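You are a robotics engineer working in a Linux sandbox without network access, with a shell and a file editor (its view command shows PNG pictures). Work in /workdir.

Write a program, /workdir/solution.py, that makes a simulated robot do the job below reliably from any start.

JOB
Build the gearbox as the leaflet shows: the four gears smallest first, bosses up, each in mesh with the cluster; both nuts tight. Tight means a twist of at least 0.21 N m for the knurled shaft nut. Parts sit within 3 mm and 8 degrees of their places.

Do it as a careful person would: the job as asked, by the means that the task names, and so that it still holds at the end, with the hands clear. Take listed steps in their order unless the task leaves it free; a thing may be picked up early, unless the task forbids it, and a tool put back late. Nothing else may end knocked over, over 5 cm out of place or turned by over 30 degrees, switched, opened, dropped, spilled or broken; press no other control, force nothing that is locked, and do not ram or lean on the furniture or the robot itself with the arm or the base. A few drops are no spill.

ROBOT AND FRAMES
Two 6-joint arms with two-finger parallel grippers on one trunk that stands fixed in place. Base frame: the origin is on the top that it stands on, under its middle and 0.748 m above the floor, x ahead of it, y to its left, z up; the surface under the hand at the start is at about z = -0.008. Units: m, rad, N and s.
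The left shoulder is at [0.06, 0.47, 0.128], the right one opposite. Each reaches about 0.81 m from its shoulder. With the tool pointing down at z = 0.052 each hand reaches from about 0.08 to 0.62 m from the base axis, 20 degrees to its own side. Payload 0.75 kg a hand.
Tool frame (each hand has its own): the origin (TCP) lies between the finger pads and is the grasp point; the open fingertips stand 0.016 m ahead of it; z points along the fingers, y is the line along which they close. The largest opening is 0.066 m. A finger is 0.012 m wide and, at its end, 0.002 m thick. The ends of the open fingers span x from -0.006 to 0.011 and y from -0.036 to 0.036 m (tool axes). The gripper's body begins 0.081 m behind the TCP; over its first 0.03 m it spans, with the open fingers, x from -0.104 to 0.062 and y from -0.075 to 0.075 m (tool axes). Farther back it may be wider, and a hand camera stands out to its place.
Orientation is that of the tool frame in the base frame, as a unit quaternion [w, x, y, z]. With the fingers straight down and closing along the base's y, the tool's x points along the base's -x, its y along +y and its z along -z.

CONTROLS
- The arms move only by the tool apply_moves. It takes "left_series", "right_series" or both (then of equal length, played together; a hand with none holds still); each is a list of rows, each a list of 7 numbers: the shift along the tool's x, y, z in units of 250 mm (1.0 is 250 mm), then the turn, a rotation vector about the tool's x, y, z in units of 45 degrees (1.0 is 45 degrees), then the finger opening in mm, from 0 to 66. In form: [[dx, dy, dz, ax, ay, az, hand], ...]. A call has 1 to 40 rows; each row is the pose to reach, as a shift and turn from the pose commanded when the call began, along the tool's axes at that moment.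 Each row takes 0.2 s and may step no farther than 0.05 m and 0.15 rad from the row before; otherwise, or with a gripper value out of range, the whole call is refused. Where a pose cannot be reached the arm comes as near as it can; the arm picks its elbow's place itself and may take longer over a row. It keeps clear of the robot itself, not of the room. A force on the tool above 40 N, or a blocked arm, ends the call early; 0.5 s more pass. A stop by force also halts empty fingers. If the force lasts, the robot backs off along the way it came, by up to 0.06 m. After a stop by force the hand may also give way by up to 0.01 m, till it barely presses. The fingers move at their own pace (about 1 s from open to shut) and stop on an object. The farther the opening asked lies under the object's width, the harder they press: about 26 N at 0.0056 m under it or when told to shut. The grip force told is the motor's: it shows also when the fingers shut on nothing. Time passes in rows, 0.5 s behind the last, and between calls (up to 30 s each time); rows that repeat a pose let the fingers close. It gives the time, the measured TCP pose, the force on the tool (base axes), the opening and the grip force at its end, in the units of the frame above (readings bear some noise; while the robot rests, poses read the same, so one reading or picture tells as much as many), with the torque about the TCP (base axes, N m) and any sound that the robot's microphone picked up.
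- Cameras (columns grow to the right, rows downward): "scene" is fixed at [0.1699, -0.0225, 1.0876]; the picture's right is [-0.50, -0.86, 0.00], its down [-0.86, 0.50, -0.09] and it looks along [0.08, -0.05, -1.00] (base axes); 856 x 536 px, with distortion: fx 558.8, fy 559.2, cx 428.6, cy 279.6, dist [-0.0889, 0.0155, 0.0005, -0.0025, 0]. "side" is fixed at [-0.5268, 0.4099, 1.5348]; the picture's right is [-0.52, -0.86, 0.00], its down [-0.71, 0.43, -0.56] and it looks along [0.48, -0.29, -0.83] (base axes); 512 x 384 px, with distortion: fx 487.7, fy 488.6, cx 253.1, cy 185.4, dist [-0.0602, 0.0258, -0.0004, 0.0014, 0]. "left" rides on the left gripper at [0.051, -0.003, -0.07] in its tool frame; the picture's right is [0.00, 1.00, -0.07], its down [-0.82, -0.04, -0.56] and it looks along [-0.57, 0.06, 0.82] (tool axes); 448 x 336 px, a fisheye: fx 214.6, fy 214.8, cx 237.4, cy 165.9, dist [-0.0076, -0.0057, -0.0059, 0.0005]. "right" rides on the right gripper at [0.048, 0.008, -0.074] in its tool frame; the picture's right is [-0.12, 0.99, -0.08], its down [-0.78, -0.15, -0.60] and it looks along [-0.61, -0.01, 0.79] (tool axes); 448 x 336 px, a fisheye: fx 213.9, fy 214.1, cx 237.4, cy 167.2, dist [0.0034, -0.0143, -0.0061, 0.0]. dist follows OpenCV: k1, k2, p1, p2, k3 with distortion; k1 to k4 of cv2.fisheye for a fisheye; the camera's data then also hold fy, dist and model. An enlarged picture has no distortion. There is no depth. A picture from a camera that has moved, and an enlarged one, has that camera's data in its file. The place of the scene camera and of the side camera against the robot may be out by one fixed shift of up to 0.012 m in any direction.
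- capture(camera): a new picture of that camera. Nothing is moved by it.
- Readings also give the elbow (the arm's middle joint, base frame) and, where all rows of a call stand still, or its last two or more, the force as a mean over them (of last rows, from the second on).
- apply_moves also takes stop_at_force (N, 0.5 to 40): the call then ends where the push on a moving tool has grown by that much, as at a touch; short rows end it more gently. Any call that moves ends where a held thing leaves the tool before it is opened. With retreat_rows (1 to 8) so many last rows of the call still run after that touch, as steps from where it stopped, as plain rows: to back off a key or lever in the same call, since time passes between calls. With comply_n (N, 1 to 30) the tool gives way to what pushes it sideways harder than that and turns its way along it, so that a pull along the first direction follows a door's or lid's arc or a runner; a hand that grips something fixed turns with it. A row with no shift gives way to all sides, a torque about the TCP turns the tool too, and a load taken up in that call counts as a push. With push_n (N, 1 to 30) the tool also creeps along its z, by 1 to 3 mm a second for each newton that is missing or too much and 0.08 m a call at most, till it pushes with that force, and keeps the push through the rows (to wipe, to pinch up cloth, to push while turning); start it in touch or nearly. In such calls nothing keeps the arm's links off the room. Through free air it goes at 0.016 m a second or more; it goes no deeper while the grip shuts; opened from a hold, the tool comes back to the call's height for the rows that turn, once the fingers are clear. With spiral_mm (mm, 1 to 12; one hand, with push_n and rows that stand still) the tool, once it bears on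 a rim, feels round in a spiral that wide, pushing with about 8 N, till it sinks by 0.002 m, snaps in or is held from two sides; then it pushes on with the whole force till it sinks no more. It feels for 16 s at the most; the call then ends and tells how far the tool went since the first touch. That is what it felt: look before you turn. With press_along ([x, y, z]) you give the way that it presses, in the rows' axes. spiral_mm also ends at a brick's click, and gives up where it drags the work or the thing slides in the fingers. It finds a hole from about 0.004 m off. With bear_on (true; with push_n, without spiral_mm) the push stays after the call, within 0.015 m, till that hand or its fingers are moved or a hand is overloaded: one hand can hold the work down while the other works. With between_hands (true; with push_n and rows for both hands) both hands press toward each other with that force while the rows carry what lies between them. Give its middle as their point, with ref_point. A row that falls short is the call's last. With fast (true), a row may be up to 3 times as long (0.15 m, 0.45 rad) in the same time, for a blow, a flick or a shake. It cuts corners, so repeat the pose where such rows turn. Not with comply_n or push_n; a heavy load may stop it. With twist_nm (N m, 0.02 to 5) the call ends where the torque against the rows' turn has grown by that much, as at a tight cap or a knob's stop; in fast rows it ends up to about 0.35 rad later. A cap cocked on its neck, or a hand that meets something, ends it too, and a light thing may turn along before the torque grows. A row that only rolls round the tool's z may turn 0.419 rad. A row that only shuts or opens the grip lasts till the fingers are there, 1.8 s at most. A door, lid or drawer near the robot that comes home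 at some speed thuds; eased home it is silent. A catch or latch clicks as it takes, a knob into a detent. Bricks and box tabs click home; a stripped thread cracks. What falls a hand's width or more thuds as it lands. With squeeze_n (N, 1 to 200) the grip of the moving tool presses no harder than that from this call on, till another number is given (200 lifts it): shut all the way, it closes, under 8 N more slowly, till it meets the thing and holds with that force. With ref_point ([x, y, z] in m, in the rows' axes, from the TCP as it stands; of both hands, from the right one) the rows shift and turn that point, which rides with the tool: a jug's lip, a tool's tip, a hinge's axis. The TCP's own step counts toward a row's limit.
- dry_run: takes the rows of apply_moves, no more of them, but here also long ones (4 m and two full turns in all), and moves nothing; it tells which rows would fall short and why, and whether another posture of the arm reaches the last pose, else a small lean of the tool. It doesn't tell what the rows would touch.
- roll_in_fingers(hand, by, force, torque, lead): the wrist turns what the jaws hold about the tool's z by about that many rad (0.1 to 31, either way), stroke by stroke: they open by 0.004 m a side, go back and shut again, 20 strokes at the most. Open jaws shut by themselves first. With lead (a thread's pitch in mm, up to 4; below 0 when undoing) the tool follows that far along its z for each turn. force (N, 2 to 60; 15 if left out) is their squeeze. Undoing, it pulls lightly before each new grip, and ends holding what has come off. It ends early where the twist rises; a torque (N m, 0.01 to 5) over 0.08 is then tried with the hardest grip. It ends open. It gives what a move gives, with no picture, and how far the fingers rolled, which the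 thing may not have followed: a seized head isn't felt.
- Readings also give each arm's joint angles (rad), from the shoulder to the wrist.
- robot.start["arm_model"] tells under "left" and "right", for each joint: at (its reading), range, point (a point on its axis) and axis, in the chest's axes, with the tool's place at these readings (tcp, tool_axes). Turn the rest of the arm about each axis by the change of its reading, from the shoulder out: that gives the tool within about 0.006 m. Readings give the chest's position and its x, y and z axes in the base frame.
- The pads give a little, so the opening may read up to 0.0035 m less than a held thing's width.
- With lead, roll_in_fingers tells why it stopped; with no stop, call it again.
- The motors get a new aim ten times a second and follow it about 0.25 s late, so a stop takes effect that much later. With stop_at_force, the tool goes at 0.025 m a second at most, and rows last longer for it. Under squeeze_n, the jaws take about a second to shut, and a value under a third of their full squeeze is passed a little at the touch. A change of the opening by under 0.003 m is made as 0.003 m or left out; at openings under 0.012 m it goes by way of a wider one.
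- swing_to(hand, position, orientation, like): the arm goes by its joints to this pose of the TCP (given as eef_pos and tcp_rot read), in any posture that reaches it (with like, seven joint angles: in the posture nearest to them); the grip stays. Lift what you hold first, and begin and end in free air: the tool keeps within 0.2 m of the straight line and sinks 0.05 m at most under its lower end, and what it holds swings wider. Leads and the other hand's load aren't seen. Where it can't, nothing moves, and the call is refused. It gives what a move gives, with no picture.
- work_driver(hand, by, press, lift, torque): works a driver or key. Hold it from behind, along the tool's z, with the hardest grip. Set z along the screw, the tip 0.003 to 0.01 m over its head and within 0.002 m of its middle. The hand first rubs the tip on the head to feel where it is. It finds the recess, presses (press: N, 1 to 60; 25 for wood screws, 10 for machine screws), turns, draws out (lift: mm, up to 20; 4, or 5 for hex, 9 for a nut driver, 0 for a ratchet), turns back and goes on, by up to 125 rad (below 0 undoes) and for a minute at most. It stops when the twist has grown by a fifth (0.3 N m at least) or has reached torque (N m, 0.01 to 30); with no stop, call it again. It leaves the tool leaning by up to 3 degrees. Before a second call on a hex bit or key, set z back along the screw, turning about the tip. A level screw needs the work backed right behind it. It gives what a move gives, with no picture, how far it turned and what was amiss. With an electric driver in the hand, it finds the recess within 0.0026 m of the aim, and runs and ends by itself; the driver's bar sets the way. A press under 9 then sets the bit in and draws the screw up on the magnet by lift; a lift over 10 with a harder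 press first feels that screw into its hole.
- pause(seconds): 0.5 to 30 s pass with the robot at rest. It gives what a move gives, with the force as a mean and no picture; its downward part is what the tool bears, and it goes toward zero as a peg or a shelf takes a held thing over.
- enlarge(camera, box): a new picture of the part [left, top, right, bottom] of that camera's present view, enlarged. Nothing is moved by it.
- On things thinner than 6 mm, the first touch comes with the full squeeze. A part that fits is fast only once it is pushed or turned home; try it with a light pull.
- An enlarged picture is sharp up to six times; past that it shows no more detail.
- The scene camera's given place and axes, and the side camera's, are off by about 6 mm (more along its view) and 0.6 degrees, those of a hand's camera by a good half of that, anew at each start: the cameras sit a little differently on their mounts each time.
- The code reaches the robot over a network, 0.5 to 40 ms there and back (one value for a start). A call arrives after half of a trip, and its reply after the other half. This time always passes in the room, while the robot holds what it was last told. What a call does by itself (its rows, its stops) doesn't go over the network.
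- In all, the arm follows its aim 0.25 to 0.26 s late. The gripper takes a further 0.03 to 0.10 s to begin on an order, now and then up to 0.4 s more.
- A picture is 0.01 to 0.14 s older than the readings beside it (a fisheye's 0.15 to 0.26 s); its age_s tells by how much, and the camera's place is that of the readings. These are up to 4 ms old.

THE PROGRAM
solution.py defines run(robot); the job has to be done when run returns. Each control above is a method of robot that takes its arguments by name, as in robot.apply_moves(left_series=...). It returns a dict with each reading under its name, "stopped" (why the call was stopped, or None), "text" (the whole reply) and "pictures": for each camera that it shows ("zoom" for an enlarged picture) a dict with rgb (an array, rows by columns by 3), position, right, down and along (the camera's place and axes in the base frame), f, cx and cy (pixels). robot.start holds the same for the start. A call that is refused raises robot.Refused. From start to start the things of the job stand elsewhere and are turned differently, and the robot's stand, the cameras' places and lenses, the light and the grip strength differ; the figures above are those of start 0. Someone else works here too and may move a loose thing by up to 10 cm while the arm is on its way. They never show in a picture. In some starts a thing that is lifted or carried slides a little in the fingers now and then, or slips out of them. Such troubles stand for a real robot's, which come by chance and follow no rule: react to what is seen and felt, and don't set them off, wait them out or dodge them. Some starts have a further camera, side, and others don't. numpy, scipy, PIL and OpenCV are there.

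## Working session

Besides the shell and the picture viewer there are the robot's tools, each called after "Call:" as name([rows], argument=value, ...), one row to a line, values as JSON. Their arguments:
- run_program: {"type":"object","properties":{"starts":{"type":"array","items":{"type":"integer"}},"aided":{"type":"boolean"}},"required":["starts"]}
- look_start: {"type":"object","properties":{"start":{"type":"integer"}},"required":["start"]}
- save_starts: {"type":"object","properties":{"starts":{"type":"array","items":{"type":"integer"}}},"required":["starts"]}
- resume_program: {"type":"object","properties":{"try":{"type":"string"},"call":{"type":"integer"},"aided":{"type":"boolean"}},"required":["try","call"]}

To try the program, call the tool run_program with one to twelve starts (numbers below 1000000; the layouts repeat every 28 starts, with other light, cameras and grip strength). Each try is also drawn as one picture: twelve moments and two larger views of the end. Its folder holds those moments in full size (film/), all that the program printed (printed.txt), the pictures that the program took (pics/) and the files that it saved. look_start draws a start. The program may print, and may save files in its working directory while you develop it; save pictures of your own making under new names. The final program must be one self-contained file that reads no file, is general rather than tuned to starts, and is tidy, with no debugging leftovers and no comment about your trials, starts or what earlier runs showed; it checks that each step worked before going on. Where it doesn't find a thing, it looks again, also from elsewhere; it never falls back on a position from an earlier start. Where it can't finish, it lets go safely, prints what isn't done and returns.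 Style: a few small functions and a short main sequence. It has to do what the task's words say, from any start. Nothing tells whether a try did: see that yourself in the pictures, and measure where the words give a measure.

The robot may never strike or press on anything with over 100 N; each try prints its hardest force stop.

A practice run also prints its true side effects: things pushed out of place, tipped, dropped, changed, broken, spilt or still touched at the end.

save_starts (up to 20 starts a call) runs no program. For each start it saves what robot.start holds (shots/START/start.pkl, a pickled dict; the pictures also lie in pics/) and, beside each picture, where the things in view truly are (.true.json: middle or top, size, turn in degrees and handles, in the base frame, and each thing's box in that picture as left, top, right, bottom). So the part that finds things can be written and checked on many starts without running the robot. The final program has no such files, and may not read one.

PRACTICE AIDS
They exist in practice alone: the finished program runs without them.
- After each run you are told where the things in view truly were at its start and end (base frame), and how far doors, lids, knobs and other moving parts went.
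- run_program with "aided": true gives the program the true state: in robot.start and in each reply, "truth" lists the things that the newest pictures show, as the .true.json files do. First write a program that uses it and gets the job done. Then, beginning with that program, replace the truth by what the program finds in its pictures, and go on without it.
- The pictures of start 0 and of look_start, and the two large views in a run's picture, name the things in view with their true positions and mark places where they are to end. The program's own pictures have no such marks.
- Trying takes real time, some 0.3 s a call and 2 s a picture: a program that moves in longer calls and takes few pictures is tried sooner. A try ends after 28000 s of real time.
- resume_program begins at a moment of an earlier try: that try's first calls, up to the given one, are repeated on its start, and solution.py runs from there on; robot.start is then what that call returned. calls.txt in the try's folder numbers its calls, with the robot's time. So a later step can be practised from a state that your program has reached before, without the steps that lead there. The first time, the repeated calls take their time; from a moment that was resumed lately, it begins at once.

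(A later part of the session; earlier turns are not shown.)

Call:
run_program(starts=[39,42,103,44,45,46,48,51])

```text
start 39: the program ran to its end; ended at 834 s after 452 calls; force stops 0; side effects: none; picture: runs/025_start39/film.png
truly, at the start (base frame, m): bronze washer middle [0.226, 0.327, 0.03], turned -97.0 degrees; spacer collar middle [0.239, -0.361, 0.001], turned -67.0 degrees; black shim middle [0.22, 0.28, 0.03], turned -97.0 degrees; stepped gear cluster middle [0.069, 0.233, 0.035], turned -173.0 degrees; smallest gear middle [0.344, 0.176, 0.003], turned -10.0 degrees; small gear middle [0.09, -0.232, 0.003], turned -81.0 degrees; large gear middle [0.333, -0.32, 0.003], turned -121.0 degrees; largest gear middle [0.218, -0.246, 0.003], turned -102.0 degrees; bearing bridge middle [0.321, -0.041, 0.0], turned 36.0 degrees; knurled shaft nut middle [0.091, 0.013, 0.001], turned -4.0 degrees; knurled shaft nut middle [0.183, 0.252, 0.001], turned 126.0 degrees; leaflet middle [0.509, -0.002, 0.131], turned -99.0 degrees; throttle slide middle [0.366, 0.437, 0.034], turned -72.0 degrees; knurled tower cap middle [0.306, 0.438, 0.01], turned -58.0 degrees; red choke plunger middle [0.371, 0.487, 0.03], turned -97.0 degrees; silver pilot jet middle [0.377, 0.537, 0.026], turned -97.0 degrees
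truly, at the end (base frame, m): bronze washer middle [0.203, 0.013, 0.016], turned -97.0 degrees; black shim middle [0.197, -0.044, 0.098], turned -93.0 degrees; stepped gear cluster middle [0.204, 0.013, 0.059], turned -153.0 degrees; smallest gear middle [0.197, -0.044, 0.037], turned 112.0 degrees; small gear middle [0.197, -0.044, 0.054], turned -87.0 degrees; large gear middle [0.197, -0.044, 0.071], turned -71.0 degrees; largest gear middle [0.197, -0.044, 0.088], turned -86.0 degrees; bearing bridge middle [0.2, -0.016, 0.105], turned 83.0 degrees; knurled shaft nut middle [0.091, 0.013, 0.001], turned -4.0 degrees; knurled shaft nut middle [0.183, 0.252, 0.001], turned 126.0 degrees; orange air filter middle [0.218, 0.577, 0.018], turned -53.0 degrees; brass main jet middle [0.383, 0.588, 0.024], turned -97.0 degrees; slide spring middle [0.335, 0.561, 0.007], turned -102.0 degrees; white plug middle [0.377, -0.745, 0.0], turned -97.0 degrees; silver pilot jet middle [0.377, 0.537, 0.026], turned -97.0 degrees; float chamber lid middle [0.369, 0.926, 0.001], turned -97.0 degrees
Stopped: the first nut could not be put in its place: a pose is out of reach. Not done: first nut, second nut.

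start 42: the program ran to its end; ended at 1281 s after 707 calls; force stops 0; side effects: none; picture: runs/025_start42/film.png
truly, at the start (base frame, m): bronze washer middle [0.265, 0.195, 0.029], turned -91.0 degrees; spacer collar middle [0.36, -0.103, -0.001], turned -12.0 degrees; black shim middle [0.264, 0.145, 0.029], turned -91.0 degrees; stepped gear cluster middle [0.276, 0.028, 0.035], turned 31.0 degrees; smallest gear middle [0.161, -0.343, 0.001], turned -120.0 degrees; small gear middle [0.484, -0.495, 0.001], turned 6.0 degrees; large gear middle [0.465, 0.172, 0.001], turned 146.0 degrees; largest gear middle [0.313, -0.531, 0.001], turned -172.0 degrees; bearing bridge middle [0.163, 0.019, -0.002], turned 63.0 degrees; knurled shaft nut middle [0.377, 0.015, -0.001], turned -131.0 degrees; knurled shaft nut middle [0.401, 0.098, -0.001], turned -95.0 degrees; throttle slide middle [0.393, 0.322, 0.029], turned -66.0 degrees; knurled tower cap middle [0.339, 0.287, 0.007], turned -95.0 degrees; red choke plunger middle [0.393, 0.369, 0.026], turned -91.0 degrees; silver pilot jet middle [0.394, 0.417, 0.023], turned -91.0 degrees; leaflet middle [0.535, -0.209, 0.129], turned -90.0 degrees
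truly, at the end (base frame, m): bronze washer middle [0.275, -0.12, 0.015], turned -79.0 degrees; spacer collar middle [0.274, -0.18, 0.021], turned -116.0 degrees; black shim middle [0.275, -0.18, 0.1], turned -114.0 degrees; stepped gear cluster middle [0.275, -0.12, 0.059], turned 39.0 degrees; smallest gear middle [0.275, -0.18, 0.037], turned 25.0 degrees; small gear middle [0.274, -0.179, 0.054], turned 157.0 degrees; large gear middle [0.275, -0.179, 0.072], turned 75.0 degrees; largest gear middle [0.274, -0.179, 0.09], turned -104.0 degrees; bearing bridge middle [0.275, -0.15, 0.108], turned 89.0 degrees; knurled shaft nut middle [0.275, -0.12, 0.121], turned 145.0 degrees; knurled shaft nut middle [0.274, -0.18, 0.12], turned -147.0 degrees; orange air filter middle [0.238, 0.45, 0.015], turned -98.0 degrees; slide spring middle [0.298, 0.485, 0.006], turned -144.0 degrees
The gearbox is built.

start 103: the program ran to its end; ended at 1508 s after 1260 calls; force stops 0; side effects: none; picture: runs/025_start103/film.png
truly, at the start (base frame, m): bronze washer middle [0.268, 0.175, 0.026], turned -97.0 degrees; spacer collar middle [0.174, -0.353, -0.003], turned 77.0 degrees; black shim middle [0.262, 0.129, 0.026], turned -97.0 degrees; stepped gear cluster middle [0.271, 0.005, 0.031], turned -129.0 degrees; smallest gear middle [0.301, -0.363, -0.001], turned -80.0 degrees; small gear middle [0.456, 0.184, -0.001], turned 91.0 degrees; large gear middle [0.079, -0.315, -0.001], turned -4.0 degrees; largest gear middle [0.153, -0.612, -0.001], turned 80.0 degrees; bearing bridge middle [0.356, 0.087, -0.004], turned -119.0 degrees; knurled shaft nut middle [0.181, -0.478, -0.003], turned -84.0 degrees; knurled shaft nut middle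 [0.13, -0.191, -0.003], turned -13.0 degrees; leaflet middle [0.505, -0.25, 0.128], turned -94.0 degrees; knurled tower cap middle [0.291, 0.272, 0.005], turned -132.0 degrees; throttle slide middle [0.409, 0.29, 0.028], turned -72.0 degrees; red choke plunger middle [0.413, 0.337, 0.024], turned -97.0 degrees; orange air filter middle [0.329, 0.38, 0.013], turned -105.0 degrees
truly, at the end (base frame, m): bronze washer middle [0.245, -0.139, 0.013], turned -86.0 degrees; spacer collar middle [0.238, -0.196, 0.018], turned -139.0 degrees; black shim middle [0.238, -0.196, 0.093], turned -114.0 degrees; stepped gear cluster middle [0.245, -0.14, 0.054], turned -131.0 degrees; smallest gear middle [0.238, -0.196, 0.033], turned -46.0 degrees; small gear middle [0.238, -0.195, 0.05], turned 33.0 degrees; large gear middle [0.238, -0.196, 0.067], turned -37.0 degrees; largest gear middle [0.238, -0.195, 0.083], turned -152.0 degrees; bearing bridge middle [0.242, -0.167, 0.1], turned -97.0 degrees; knurled shaft nut middle [0.245, -0.14, 0.113], turned -23.0 degrees; knurled shaft nut middle [0.238, -0.196, 0.112], turned -179.0 degrees
The gearbox is built.

start 44: the program ran to its end; ended at 1078 s after 582 calls; force stops 0; side effects: none; picture: runs/025_start44/film.png
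truly, at the start (base frame, m): bronze washer middle [0.224, 0.273, 0.035], turned -87.0 degrees; spacer collar middle [0.207, -0.207, 0.006], turned -89.0 degrees; black shim middle [0.227, 0.226, 0.035], turned -87.0 degrees; stepped gear cluster middle [0.056, 0.179, 0.04], turned -134.0 degrees; smallest gear middle [0.212, -0.336, 0.008], turned 156.0 degrees; small gear middle [0.383, -0.368, 0.008], turned 6.0 degrees; large gear middle [0.36, 0.273, 0.008], turned -43.0 degrees; largest gear middle [0.08, -0.149, 0.008], turned 76.0 degrees; bearing bridge middle [0.342, 0.089, 0.005], turned 48.0 degrees; knurled shaft nut middle [0.439, 0.149, 0.006], turned -138.0 degrees; knurled shaft nut middle [0.35, -0.235, 0.006], turned 60.0 degrees; leaflet middle [0.576, -0.104, 0.136], turned -86.0 degrees; throttle slide middle [0.344, 0.402, 0.04], turned -62.0 degrees; red choke plunger middle [0.341, 0.454, 0.036], turned -87.0 degrees; knurled tower cap middle [0.204, 0.408, 0.016], turned -137.0 degrees; silver pilot jet middle [0.338, 0.507, 0.033], turned -87.0 degrees
truly, at the end (base frame, m): bronze washer middle [0.255, -0.041, 0.022], turned -77.0 degrees; spacer collar middle [0.257, -0.098, 0.027], turned -115.0 degrees; black shim middle [0.258, -0.098, 0.103], turned -89.0 degrees; stepped gear cluster middle [0.255, -0.041, 0.064], turned -114.0 degrees; smallest gear middle [0.258, -0.098, 0.042], turned -177.0 degrees; small gear middle [0.258, -0.097, 0.059], turned 57.0 degrees; large gear middle [0.258, -0.097, 0.076], turned -110.0 degrees; largest gear middle [0.258, -0.097, 0.093], turned 58.0 degrees; bearing bridge middle [0.257, -0.069, 0.11], turned 92.0 degrees; knurled shaft nut middle [0.255, -0.041, 0.122], turned -112.0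 degrees; knurled shaft nut middle [0.258, -0.098, 0.122], turned 38.0 degrees; float chamber lid middle [0.234, 0.853, 0.006], turned -107.0 degrees; slide spring middle [0.238, 0.586, 0.012], turned -54.0 degrees; red fibre gasket middle [0.205, 0.974, 0.026], turned -87.0 degrees; orange air filter middle [0.227, 0.509, 0.024], turned -36.0 degrees; brass main jet middle [0.335, 0.559, 0.031], turned -87.0 degrees
The gearbox is built.

start 45: the program ran to its end; ended at 1034 s after 635 calls; force stops 0; side effects: none; picture: runs/025_start45/film.png
truly, at the start (base frame, m): bronze washer middle [0.249, 0.295, 0.033], turned -91.0 degrees; spacer collar middle [0.411, -0.045, 0.004], turned 93.0 degrees; black shim middle [0.248, 0.248, 0.033], turned -91.0 degrees; stepped gear cluster middle [0.423, 0.283, 0.038], turned -69.0 degrees; smallest gear middle [0.362, -0.423, 0.006], turned -81.0 degrees; small gear middle [0.232, -0.304, 0.006], turned 28.0 degrees; large gear middle [0.317, 0.116, 0.006], turned -90.0 degrees; largest gear middle [0.353, -0.283, 0.006], turned 176.0 degrees; bearing bridge middle [0.143, -0.018, 0.003], turned -91.0 degrees; knurled shaft nut middle [0.275, -0.422, 0.004], turned 1.0 degrees; knurled shaft nut middle [0.36, -0.176, 0.004], turned -132.0 degrees; leaflet middle [0.565, -0.085, 0.131], turned -94.0 degrees; throttle slide middle [0.377, 0.425, 0.034], turned -66.0 degrees; knurled tower cap middle [0.247, 0.402, 0.012], turned -44.0 degrees; red choke plunger middle [0.377, 0.471, 0.03], turned -91.0 degrees; orange air filter middle [0.295, 0.488, 0.019], turned -110.0 degrees
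truly, at the end (base frame, m): bronze washer middle [0.259, -0.02, 0.019], turned -81.0 degrees; spacer collar middle [0.257, -0.077, 0.025], turned -1.0 degrees; black shim middle [0.257, -0.077, 0.1], turned -95.0 degrees; stepped gear cluster middle [0.259, -0.02, 0.061], turned -107.0 degrees; smallest gear middle [0.258, -0.076, 0.039], turned -22.0 degrees; small gear middle [0.257, -0.077, 0.056], turned 47.0 degrees; large gear middle [0.258, -0.077, 0.073], turned -94.0 degrees; largest gear middle [0.258, -0.076, 0.09], turned -113.0 degrees; bearing bridge middle [0.259, -0.049, 0.107], turned -91.0 degrees; knurled shaft nut middle [0.257, -0.077, 0.119], turned 157.0 degrees; knurled shaft nut middle [0.258, -0.02, 0.119], turned 164.0 degrees; slide spring middle [0.319, 0.594, 0.01], turned -59.0 degrees; float chamber lid middle [0.33, 0.905, 0.004], turned -91.0 degrees; brass main jet middle [0.379, 0.565, 0.025], turned -91.0 degrees; orange air filter middle [0.295, 0.488, 0.019], turned -110.0 degrees; silver pilot jet middle [0.378, 0.518, 0.027], turned -91.0 degrees
The gearbox is built.

start 46: the program ran to its end; ended at 1058 s after 565 calls; force stops 0; side effects: none; picture: runs/025_start46/film.png
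truly, at the start (base frame, m): bronze washer middle [0.297, 0.31, 0.03], turned -95.0 degrees; spacer collar middle [0.141, -0.023, 0.001], turned -175.0 degrees; black shim middle [0.293, 0.264, 0.03], turned -95.0 degrees; stepped gear cluster middle [0.136, 0.101, 0.035], turned 154.0 degrees; smallest gear middle [0.303, -0.371, 0.003], turned 94.0 degrees; small gear middle [0.408, 0.275, 0.003], turned -166.0 degrees; large gear middle [0.085, -0.217, 0.003], turned -77.0 degrees; largest gear middle [0.345, -0.254, 0.003], turned 110.0 degrees; bearing bridge middle [0.353, 0.185, 0.001], turned -139.0 degrees; knurled shaft nut middle [0.192, -0.01, 0.002], turned -179.0 degrees; knurled shaft nut middle [0.168, -0.175, 0.002], turned 148.0 degrees; leaflet middle [0.584, -0.033, 0.127], turned -102.0 degrees; throttle slide middle [0.434, 0.421, 0.036], turned -70.0 degrees; knurled tower cap middle [0.37, 0.431, 0.011], turned -112.0 degrees; red choke plunger middle [0.437, 0.474, 0.032], turned -95.0 degrees; orange air filter middle [0.285, 0.476, 0.02], turned -70.0 degrees
truly, at the end (base frame, m): bronze washer middle [0.284, -0.005, 0.017], turned -65.0 degrees; spacer collar middle [0.278, -0.061, 0.022], turned -147.0 degrees; black shim middle [0.279, -0.061, 0.096], turned -105.0 degrees; stepped gear cluster middle [0.284, -0.005, 0.058], turned 173.0 degrees; smallest gear middle [0.279, -0.061, 0.037], turned 138.0 degrees; small gear middle [0.278, -0.061, 0.053], turned 132.0 degrees; large gear middle [0.278, -0.061, 0.07], turned -96.0 degrees; largest gear middle [0.278, -0.061, 0.086], turned 140.0 degrees; bearing bridge middle [0.281, -0.033, 0.103], turned 85.0 degrees; knurled shaft nut middle [0.278, -0.061, 0.115], turned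 71.0 degrees; knurled shaft nut middle [0.283, -0.006, 0.115], turned 74.0 degrees; orange air filter middle [0.285, 0.476, 0.02], turned -70.0 degrees
The gearbox is built.

start 48: the program ran to its end; ended at 779 s after 460 calls; force stops 0; side effects: gb nut is still touched; picture: runs/025_start48/film.png
truly, at the start (base frame, m): bronze washer middle [0.279, 0.248, 0.03], turned -92.0 degrees; spacer collar middle [0.139, -0.11, 0.0], turned 44.0 degrees; black shim middle [0.277, 0.2, 0.03], turned -92.0 degrees; stepped gear cluster middle [0.326, 0.088, 0.035], turned -136.0 degrees; smallest gear middle [0.451, -0.471, 0.002], turned 104.0 degrees; small gear middle [0.157, 0.274, 0.002], turned -43.0 degrees; large gear middle [0.123, -0.255, 0.002], turned 53.0 degrees; largest gear middle [0.291, -0.343, 0.002], turned 87.0 degrees; bearing bridge middle [0.361, 0.214, -0.001], turned 67.0 degrees; knurled shaft nut middle [0.443, -0.307, 0.0], turned 179.0 degrees; knurled shaft nut middle [0.067, -0.067, 0.0], turned -8.0 degrees; leaflet middle [0.599, -0.13, 0.13], turned -90.0 degrees; knurled tower cap middle [0.274, 0.363, 0.009], turned -105.0 degrees; throttle slide middle [0.408, 0.372, 0.032], turned -67.0 degrees
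truly, at the end (base frame, m): bronze washer middle [0.285, -0.068, 0.016], turned -78.0 degrees; spacer collar middle [0.284, -0.126, 0.021], turned 16.0 degrees; black shim middle [0.283, -0.126, 0.098], turned -111.0 degrees; stepped gear cluster middle [0.286, -0.068, 0.059], turned -144.0 degrees; smallest gear middle [0.283, -0.125, 0.037], turned 165.0 degrees; small gear middle [0.284, -0.125, 0.054], turned -76.0 degrees; large gear middle [0.283, -0.126, 0.071], turned 37.0 degrees; largest gear middle [0.284, -0.125, 0.088], turned 120.0 degrees; bearing bridge middle [0.284, -0.096, 0.106], turned 88.0 degrees; knurled shaft nut middle [0.443, -0.307, 0.0], turned 179.0 degrees; knurled shaft nut middle [0.067, -0.069, 0.0], turned -8.0 degrees; orange air filter middle [0.25, 0.502, 0.017], turned -110.0 degrees; slide spring middle [0.366, 0.559, 0.006], turned -98.0 degrees
Stopped: the first nut could not be put in its place: a pose is out of reach. Not done: first nut, second nut.

start 51: the program ran to its end; ended at 3284 s after 1512 calls; force stops 1, the hardest at 40 N; side effects: none; picture: runs/025_start51/film.png
truly, at the start (base frame, m): bronze washer middle [0.209, 0.214, 0.034], turned -86.0 degrees; spacer collar middle [0.147, 0.147, 0.004], turned -142.0 degrees; black shim middle [0.211, 0.164, 0.034], turned -90.0 degrees; stepped gear cluster middle [0.255, 0.053, 0.039], turned 112.0 degrees; smallest gear middle [0.37, -0.531, 0.006], turned -67.0 degrees; small gear middle [0.268, -0.377, 0.006], turned -10.0 degrees; large gear middle [0.433, 0.176, 0.006], turned -39.0 degrees; largest gear middle [0.098, -0.312, 0.006], turned 110.0 degrees; bearing bridge middle [0.064, -0.11, 0.003], turned -69.0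 degrees; knurled shaft nut middle [0.478, -0.383, 0.004], turned 19.0 degrees; knurled shaft nut middle [0.331, -0.124, 0.004], turned 96.0 degrees; leaflet middle [0.532, -0.1, 0.126], turned -69.0 degrees; knurled tower cap middle [0.225, 0.302, 0.013], turned -82.0 degrees; throttle slide middle [0.327, 0.344, 0.038], turned -61.0 degrees; red choke plunger middle [0.322, 0.396, 0.034], turned -86.0 degrees; orange air filter middle [0.17, 0.372, 0.022], turned -63.0 degrees
truly, at the end (base frame, m): bronze washer middle [0.245, -0.1, 0.02], turned -97.0 degrees; spacer collar middle [0.249, -0.158, 0.025], turned -159.0 degrees; black shim middle [0.249, -0.159, 0.104], turned -121.0 degrees; stepped gear cluster middle [0.245, -0.099, 0.064], turned 99.0 degrees; smallest gear middle [0.25, -0.159, 0.041], turned 5.0 degrees; small gear middle [0.249, -0.158, 0.059], turned 30.0 degrees; large gear middle [0.248, -0.159, 0.076], turned -85.0 degrees; largest gear middle [0.249, -0.158, 0.094], turned 97.0 degrees; bearing bridge middle [0.247, -0.129, 0.111], turned -86.0 degrees; knurled shaft nut middle [0.249, -0.159, 0.124], turned 156.0 degrees; knurled shaft nut middle [0.458, -0.18, 0.01], turned 122.0 degrees; brass main jet middle [0.316, 0.5, 0.028], turned -86.0 degrees; leaflet middle [0.469, 0.667, 0.126], turned -86.0 degrees; slide spring middle [0.239, 0.462, 0.009], turned -41.0 degrees
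Stopped: the second nut could not be put in its place: it is nowhere to be seen. Not done: second nut.
```

```bash
cd /workdir/dev; ls; wc -l p*.py; cat p2_arm.py
```

```text
L
base_2.pkl
base_28.pkl
build.sh
e1.py
e2.py
e3.py
ed.py
exp1.py
exp2.py
exp3.py
exp4.py
exp5.py
h1.py
h2.py
kin0.py
lib.py
meas.py
meas2.py
meas3.py
mkplate.py
mont.py
o1.txt
o2.txt
old
p1_base.py
p2_arm.py
p3_sight.py
p4_plan.py
p5_job.py
pl
pm.py
pm2.py
pm3.py
pm4.py
pm5.py
pv.py
q1.py
q10.py
q11.py
q12.pkl
q12.py
q13.py
q14.py
q2.py
q3.py
q4.py
q5.py
q6.py
q7.py
q8.py
q9.py
rec.py
reg0.py
reg_0.pkl
reg_2.pkl
reg_5.pkl
resume.py
seqs.pkl
t1.py
t10.py
t11.py
t12.py
t13.py
t14.py
t15.py
t16.py
t2.py
t3.py
t4.py
t5.py
t6.py
t7.py
t8.py
t9.py
undef.py
util.py
v1
v2
v9.py
views_2.pkl
views_28.pkl
x1.py
  253 p1_base.py
  302 p2_arm.py
  192 p3_sight.py
  284 p4_plan.py
  436 p5_job.py
   21 pm.py
   29 pm2.py
   30 pm3.py
    5 pm4.py
    7 pm5.py
   14 pv.py
 1573 total


# ---------------------------------------------------------------- the arms

FINGERTIP = 16 * MM
WIDE_OPEN = 66 * MM
WRIST = 0.2
TRAVEL_HEIGHT = 0.185
NEAR_FOOT = 0.23
TURNING_CIRCLE = 0.19


def pointing_down(position, yaw, tilt=0.0):
    """Tool pose with the camera behind the fingers as seen along yaw; the fingers lean forward by tilt."""
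    return frame(position, UP * yaw) @ frame(turn=(0, np.pi - tilt, 0))


def yaw_of(tool):
    return heading(tool[:3, 1]) - np.pi / 2


class Arm:
    """One arm. Its poses are true ones: the readings, corrected by the calibration."""
    JOINTS = [0, 1, 3, 4, 5, 6]
    FRICTION = np.array([2.6, 4.5, 6.5, 2, 3, 2.3]) * 1e-3
    FRICTION_PER_LEVER, SAG_PER_LEVER = np.array([[0, 32, 0, 0, 0, 0], [0, 50, 16, 0, 0, 0]]) * 1e-3
    FLAWS = np.r_[[2 * DEG] * 6, [1 * DEG] * 6, [3 * MM] * 3, [0.4 * DEG] * 3]

    def __init__(self, robot, side, bench):
        self.robot, self.side, self.bench = robot, side, bench
        start, model = robot.start, robot.start['arm_model'][side]
        chest = from_axes(start['chest position'], start['chest axes'])
        self.points = apply(chest, model['point'])[self.JOINTS]
        axes = np.array(model['axis'])[self.JOINTS] @ chest[:3, :3].T
        self.axes = axes / norm(axes, axis=1, keepdims=True)
        self.zero, self.limits = np.array(model['at'])[self.JOINTS], np.array(model['range'])[self.JOINTS]
        self.zero_tool = chest @ from_axes(model['tcp'], model['tool_axes'])
        self.shoulder, self.outward = self.points[1], np.sign(self.points[1, 1])
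        self.length = norm(self.points[2] - self.shoulder) + norm(self.points[4] - self.points[2])
        self.flaws, self.slack = np.zeros(len(self.FLAWS)), np.zeros(6)
        self.opening, self.hanging, self.parked, self.other = WIDE_OPEN, 0.0, False, None
        self.note(start)
        self.camera = View(start['pictures'][side])
        self.bracket = inv(self.chain(self.joints)[0]) @ self.camera.pose

    def chain(self, joints):
        """Tool pose and Jacobian."""
        pose, points, axes = np.eye(4), [], []
        for point, axis, angle in zip(self.points, self.axes, joints - self.zero):
            points.append(apply(pose, point))
            axes.append(pose[:3, :3] @ axis)
            pose = pose @ frame(point, axis * angle) @ frame(-point)
        pose = pose @ self.zero_tool
        return pose, np.c_[np.cross(axes, pose[:3, 3] - points), axes].T

    def bent(self, joints, flaws):
        """True joint angles: each is off by a constant and gives under the hand's weight."""
        return joints + flaws[:6] + flaws[6:12] * self.chain(joints)[1][2]

    def camera_at(self, joints, flaws):
        return self.chain(self.bent(joints, flaws))[0] @ self.bracket @ twist(flaws[12:])

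    def solve(self, pose, joints):
        for _ in range(6):
            reached, jacobian = self.chain(joints)
            change = np.linalg.solve(jacobian.T @ jacobian + 1e-5 * np.eye(6), jacobian.T @ gap(reached, pose))
            joints = joints + change / max(1, norm(change) / 0.4)
        return joints

    @property
    def pose(self):
        return self.chain(self.bent(self.joints, self.flaws))[0]

    @property
    def rolled(self):
        """The last joint's angle about the tool's z."""
        return self.joints[5] * np.sign(self.axes[5] @ self.zero_tool[:3, 2])

    @property
    def holding(self):
        return self.opening == 0 and self.width > 4 * MM

    def note(self, reply):
        joints = np.array(reply[f'{self.side}_joint angles'])[self.JOINTS]
        pose, jacobian = self.chain(joints)
        self.joints = joints + np.linalg.pinv(jacobian[:3]) @ (reply[f'{self.side}_eef_pos'] - pose[:3, 3])
        self.width = reply[f'{self.side}_gripper_width']

    def series(self, rows):
        """Shifts and turns from the commanded pose, at the present opening, as the robot takes them."""
        units = [0.25] * 3 + [np.pi / 4] * 3
        return {f'{self.side}_series': [[*(row / units).tolist(), float(self.opening / MM)] for row in rows]}

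    def play(self, rows, **options):
        """Returns why the robot stopped or fell short, if it did."""
        reply = self.robot.apply_moves(**self.series(rows), **options)
        self.note(reply)
        if reply['stopped']:
            self.slack = np.divide(*self.sag_and_friction(self.joints))
        return reply['stopped'] or ('a pose is out of reach' if 'out of reach' in reply['text'] else '')

    def sag_and_friction(self, joints):
        lever = -self.chain(joints)[1][2]
        return self.SAG_PER_LEVER * lever, self.FRICTION + self.FRICTION_PER_LEVER * abs(lever)

    def commands(self, path):
        """For the present pose and each true pose of a path: the pose to command, the joint readings and the slack.

        slack is how far each joint's command leads it, in units of what friction holds back; only a touch takes it past 1.
        """
        joints, slack = self.bent(self.joints, self.flaws), self.slack
        offset, steps = self.joints - joints, []
        for pose in [None] + path:
            if pose is not None:
                before, joints = joints, self.solve(pose, joints)
                slack = np.clip(np.clip(slack, -1, 1) + (joints - before) / 0.0025, -1, 1)
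            sag, friction = self.sag_and_friction(joints)
            steps.append((self.chain(joints + offset + friction * slack - sag)[0], joints + offset, slack))
        return map(list, zip(*steps))

    def follow(self, path, touching=False):
        poses, joints, slacks = self.commands(path)
        poses, self.parked = through(poses + poses[-1:], 0.048, 0.14), False
        for first in range(0, len(poses) - 1, 40):
            stopped = self.play([untwist(inv(poses[first]) @ pose) for pose in poses[first + 1:first + 41]])
            if stopped and touching and 'left the tool' not in stopped:
                return
            if stopped:
                raise Setback(stopped)
        missed = (joints[-1] - self.joints) / self.sag_and_friction(self.joints)[1]
        stuck = abs(self.joints - joints[0]) < 0.003
        self.slack = slacks[-1] + missed if touching else np.clip(slacks[-1] + missed * stuck, -1, 1)

    def move(self, *goals, stride=0.015, touching=False):
        self.follow(through([self.pose, *goals], stride)[1:], touching)

    def descend(self, goal, tolerance, point=(0, 0, FINGERTIP)):
        """Comes down to a pose, anew until a point that rides with the tool is about as near to its goal as asked."""
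        for attempt in range(8):
            if attempt:
                self.move(raised(goal, 8 * MM))
            self.move(goal, stride=0.01)
            miss = apply(goal, point) - apply(self.pose, point)
            log('   descend', attempt, miss * 1e3)  #D
            if miss[2] < -6 * MM:
                break
            if max(norm(miss[:2]) / tolerance, abs(miss[2]) / (2.5 * MM)) < max(1, attempt / 3):
                return
        raise Setback('the hand does not get there')

    def roll(self, angle, stride=0.4, **options):
        """Turns the last joint alone. Returns why it stopped."""
        angles = np.linspace(0, angle, int(abs(angle) / stride) + 2)[1:]
        return self.play(np.outer(angles, np.eye(6)[5]), **options)

    def stretch(self, pose):
        return norm(apply(pose, (0, 0, -WRIST)) - self.shoulder) / self.length

    def above(self, pose, height):
        """The pose raised; a hand that leans in towards the arm's own foot is drawn back along its fingers."""
        inward = (self.shoulder - pose[:3, 3]) * [1, 1, 0]
        leaning_in = norm(inward) < NEAR_FOOT and pose[:3, 2] @ inward > 0
        return frame(height * (pose[:3, 2] / pose[2, 2] if leaning_in else UP)) @ pose

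    def lifted(self, pose):
        """The pose at a height that clears the work, drawn in or out as far as reach and the leaflet ask."""
        pose = self.above(pose, max(0, self.bench.z + TRAVEL_HEIGHT + self.hanging - pose[2, 3]))
        inward = (self.shoulder - pose[:3, 3]) * [1, 1, 0]
        while self.stretch(pose) > 0.96 or pose[0, 3] > 0.44:
            pose = frame(inward * 0.01) @ pose
        return frame(inward * min(0, 1 - TURNING_CIRCLE / norm(inward))) @ pose

    def route(self, goal):
        """Poses that lead up, across, in front of the shoulder, and down to a pose in free air."""
        start, end = self.lifted(self.pose), self.lifted(goal)
        bearings = [heading(pose[:3, 3] - self.shoulder) for pose in (start, end)]
        yaws = [bearing + wrap(yaw_of(pose) - bearing) for pose, bearing in zip((start, end), bearings)]
        across = line(start, end, 0.04, spin=yaws[1] - yaws[0])
        for pose in across[:-1]:
            beside = pose[1, 3] - self.shoulder[1]
            if abs(beside) < TURNING_CIRCLE:
                pose[0, 3] = max(pose[0, 3], self.shoulder[0] + np.sqrt(TURNING_CIRCLE ** 2 - beside ** 2))
        return line(self.pose, start, 0.03) + [start] + across + [end] + line(end, goal, 0.03)

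    def clears_itself(self, goal, margin):
        """Whether the hand gets to a pose, and by a margin farther, without meeting the arm's own foot."""
        inward = (self.shoulder - goal[:3, 3]) * [1, 1, 0]
        if norm(inward) > NEAR_FOOT:
            return True
        (now, *poses), _, _ = self.commands(self.route(frame(margin * (inward / norm(inward) - UP / 2)) @ goal))
        rows = [untwist(inv(now) @ poses[index]) for index in np.linspace(0, len(poses) - 1, 12).astype(int)]
        return 'fall short' not in self.robot.dry_run(**self.series(rows))['text']

    def travel(self, goal):
        self.other.park()
        self.follow(self.route(goal))

    def park(self):
        """Swings out of the other arm's way and out of the scene camera's view of the work."""
        if not self.parked:
            place = self.shoulder + [0.06, 0.27 * self.outward, 0.19]
            self.follow(self.route(pointing_down(place, 75 * DEG * self.outward)))
            self.parked = True

    def grip(self, opening, squeeze=200):
        self.opening = opening
        self.play(np.zeros((2, 6)), squeeze_n=squeeze)

    def view_of(self, picture):
        view = View(picture)
        self.joints = self.solve(view.pose @ inv(self.bracket), self.joints)
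        view.pose = self.camera_at(self.joints, self.flaws)
        return view

    def settle(self):
        self.note(self.robot.pause(seconds=0.6))

    def picture(self):
        self.settle()
        return self.view_of(self.robot.capture(camera=self.side)['pictures'][self.side])

    def close_up(self, place, radius):
        """An enlarged picture of what lies within a radius of a place."""
        self.settle()
        self.camera.pose = self.camera_at(self.joints, self.flaws)
        half = self.camera.focal * np.arctan(radius / norm(place - self.camera.pose[:3, 3]))
        middle = np.clip(self.camera.project(place), half, self.camera.size - half)
        box = np.clip([middle - half, middle + half], 0, self.camera.size).astype(int).ravel().tolist()
        return self.view_of(self.robot.enlarge(camera=self.side, box=box)['pictures']['zoom'])


def line(start, goal, stride, turn=0.11, spin=0.0):
    """Poses along a straight line; spin is a turn about the upright that is to be made that way round."""
    way = np.r_[gap(start, goal)[:3], gap(start, frame(turn=-UP * spin) @ goal)[3:]]
    count = int(max(norm(way[:3]) / stride, (norm(way[3:]) + abs(spin)) / turn)) + 1
    upright = frame(-start[:3, 3]) @ start
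    return [frame(start[:3, 3] + way[:3] * t, UP * spin * t) @ frame(turn=way[3:] * t) @ upright
            for t in np.arange(1, count + 1) / count]


def through(corners, stride, turn=0.11):
    return corners[:1] + [pose for start, goal in zip(corners, corners[1:]) for pose in line(start, goal, stride, turn)]


def nearest(arms, place):
    return min(arms, key=lambda arm: norm(arm.shoulder - place))


# ---------------------------------------------------------------- calibration

# x, distance from the middle line, z, turn from the arm's own bearing and tilt (degrees)
CALIBRATION_POSES = [(0.30, 0.30, 0.22, 0, 0), (0.34, 0.16, 0.21, -60, 0), (0.29, 0.05, 0.21, 0, 22),
                     (0.21, 0.15, 0.21, 70, 0), (0.22, 0.26, 0.19, 0, -18), (0.34, 0.28, 0.19, 75, 20),
                     (0.36, 0.38, 0.20, -70, 15)]
FIRST_FIX = ((3, 18), (3, 8), (2, 4), (1, 3), (1, 2))


def fit_flaws(bench, arms, sightings):
    """Fits the scene camera's pose, the bench's height and both arms' flaws to the hand cameras' sightings."""
    solvers = [np.linalg.pinv(slopes(lambda x: matches.errors(view.pose @ twist(x)).ravel(), np.zeros(6))[1])
               for _, _, view, matches in sightings]
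    noise = np.r_[[0.3 * MM] * 3, [0.07 * DEG] * 3]

    def errors(x):
        flaws = dict(zip(arms, np.split(x[7:], len(arms))))
        return np.array([solver @ matches.errors(arm.camera_at(joints, flaws[arm]),
                                                 lambda places: bench.remapped(places, twist(x), bench.z + x[6])).ravel()
                         for (arm, joints, _, matches), solver in zip(sightings, solvers)]) / noise

    spread = np.r_[[8 * MM] * 3, [0.7 * DEG] * 3, 8 * MM, np.tile(Arm.FLAWS, len(arms))]
    x = robust_fit(errors, spread, (1000, 100, 10, 4, 3))
    misfits = norm(errors(x), axis=1)
    for arm, flaws in zip(arms, np.split(x[7:], len(arms))):
        arm.flaws = flaws
    bench.correct(twist(x), bench.z + x[6])
    log('calibration', misfits, [len(s[3].rays) for s in sightings], bench.z)  #D
    return misfits


def calibrate(bench, arms):
    shots = []
    for arm in arms:
        for x, y, z, turn, tilt in CALIBRATION_POSES:
            place = np.array([x, y * arm.outward, z])
            arm.travel(pointing_down(place, heading(place - arm.shoulder) + turn * DEG * arm.outward, tilt * DEG))
            view = arm.picture()
            shots.append((arm, arm.joints, view))
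        arm.park()
    for rounds in (FIRST_FIX, FIRST_FIX[1:], FIRST_FIX[2:], FIRST_FIX[3:]):
        sightings = []
        for arm, joints, view in shots:
            view.pose = arm.camera_at(joints, arm.flaws)
            matches = bench.locate(view, rounds)
            if matches:
                sightings.append((arm, joints, view, matches))
        if len(sightings) < 3:
            raise Setback('the hand cameras do not recognise the bench')
        misfits = fit_flaws(bench, arms, sightings)
    bench.wood = np.concatenate([sighting[3].places for sighting in sightings])
    for arm in arms:
        if sum(sighting[0] is arm and misfit < 8 for sighting, misfit in zip(sightings, misfits)) < 4:
            raise Setback(f'the {arm.side} arm could not be calibrated')
```

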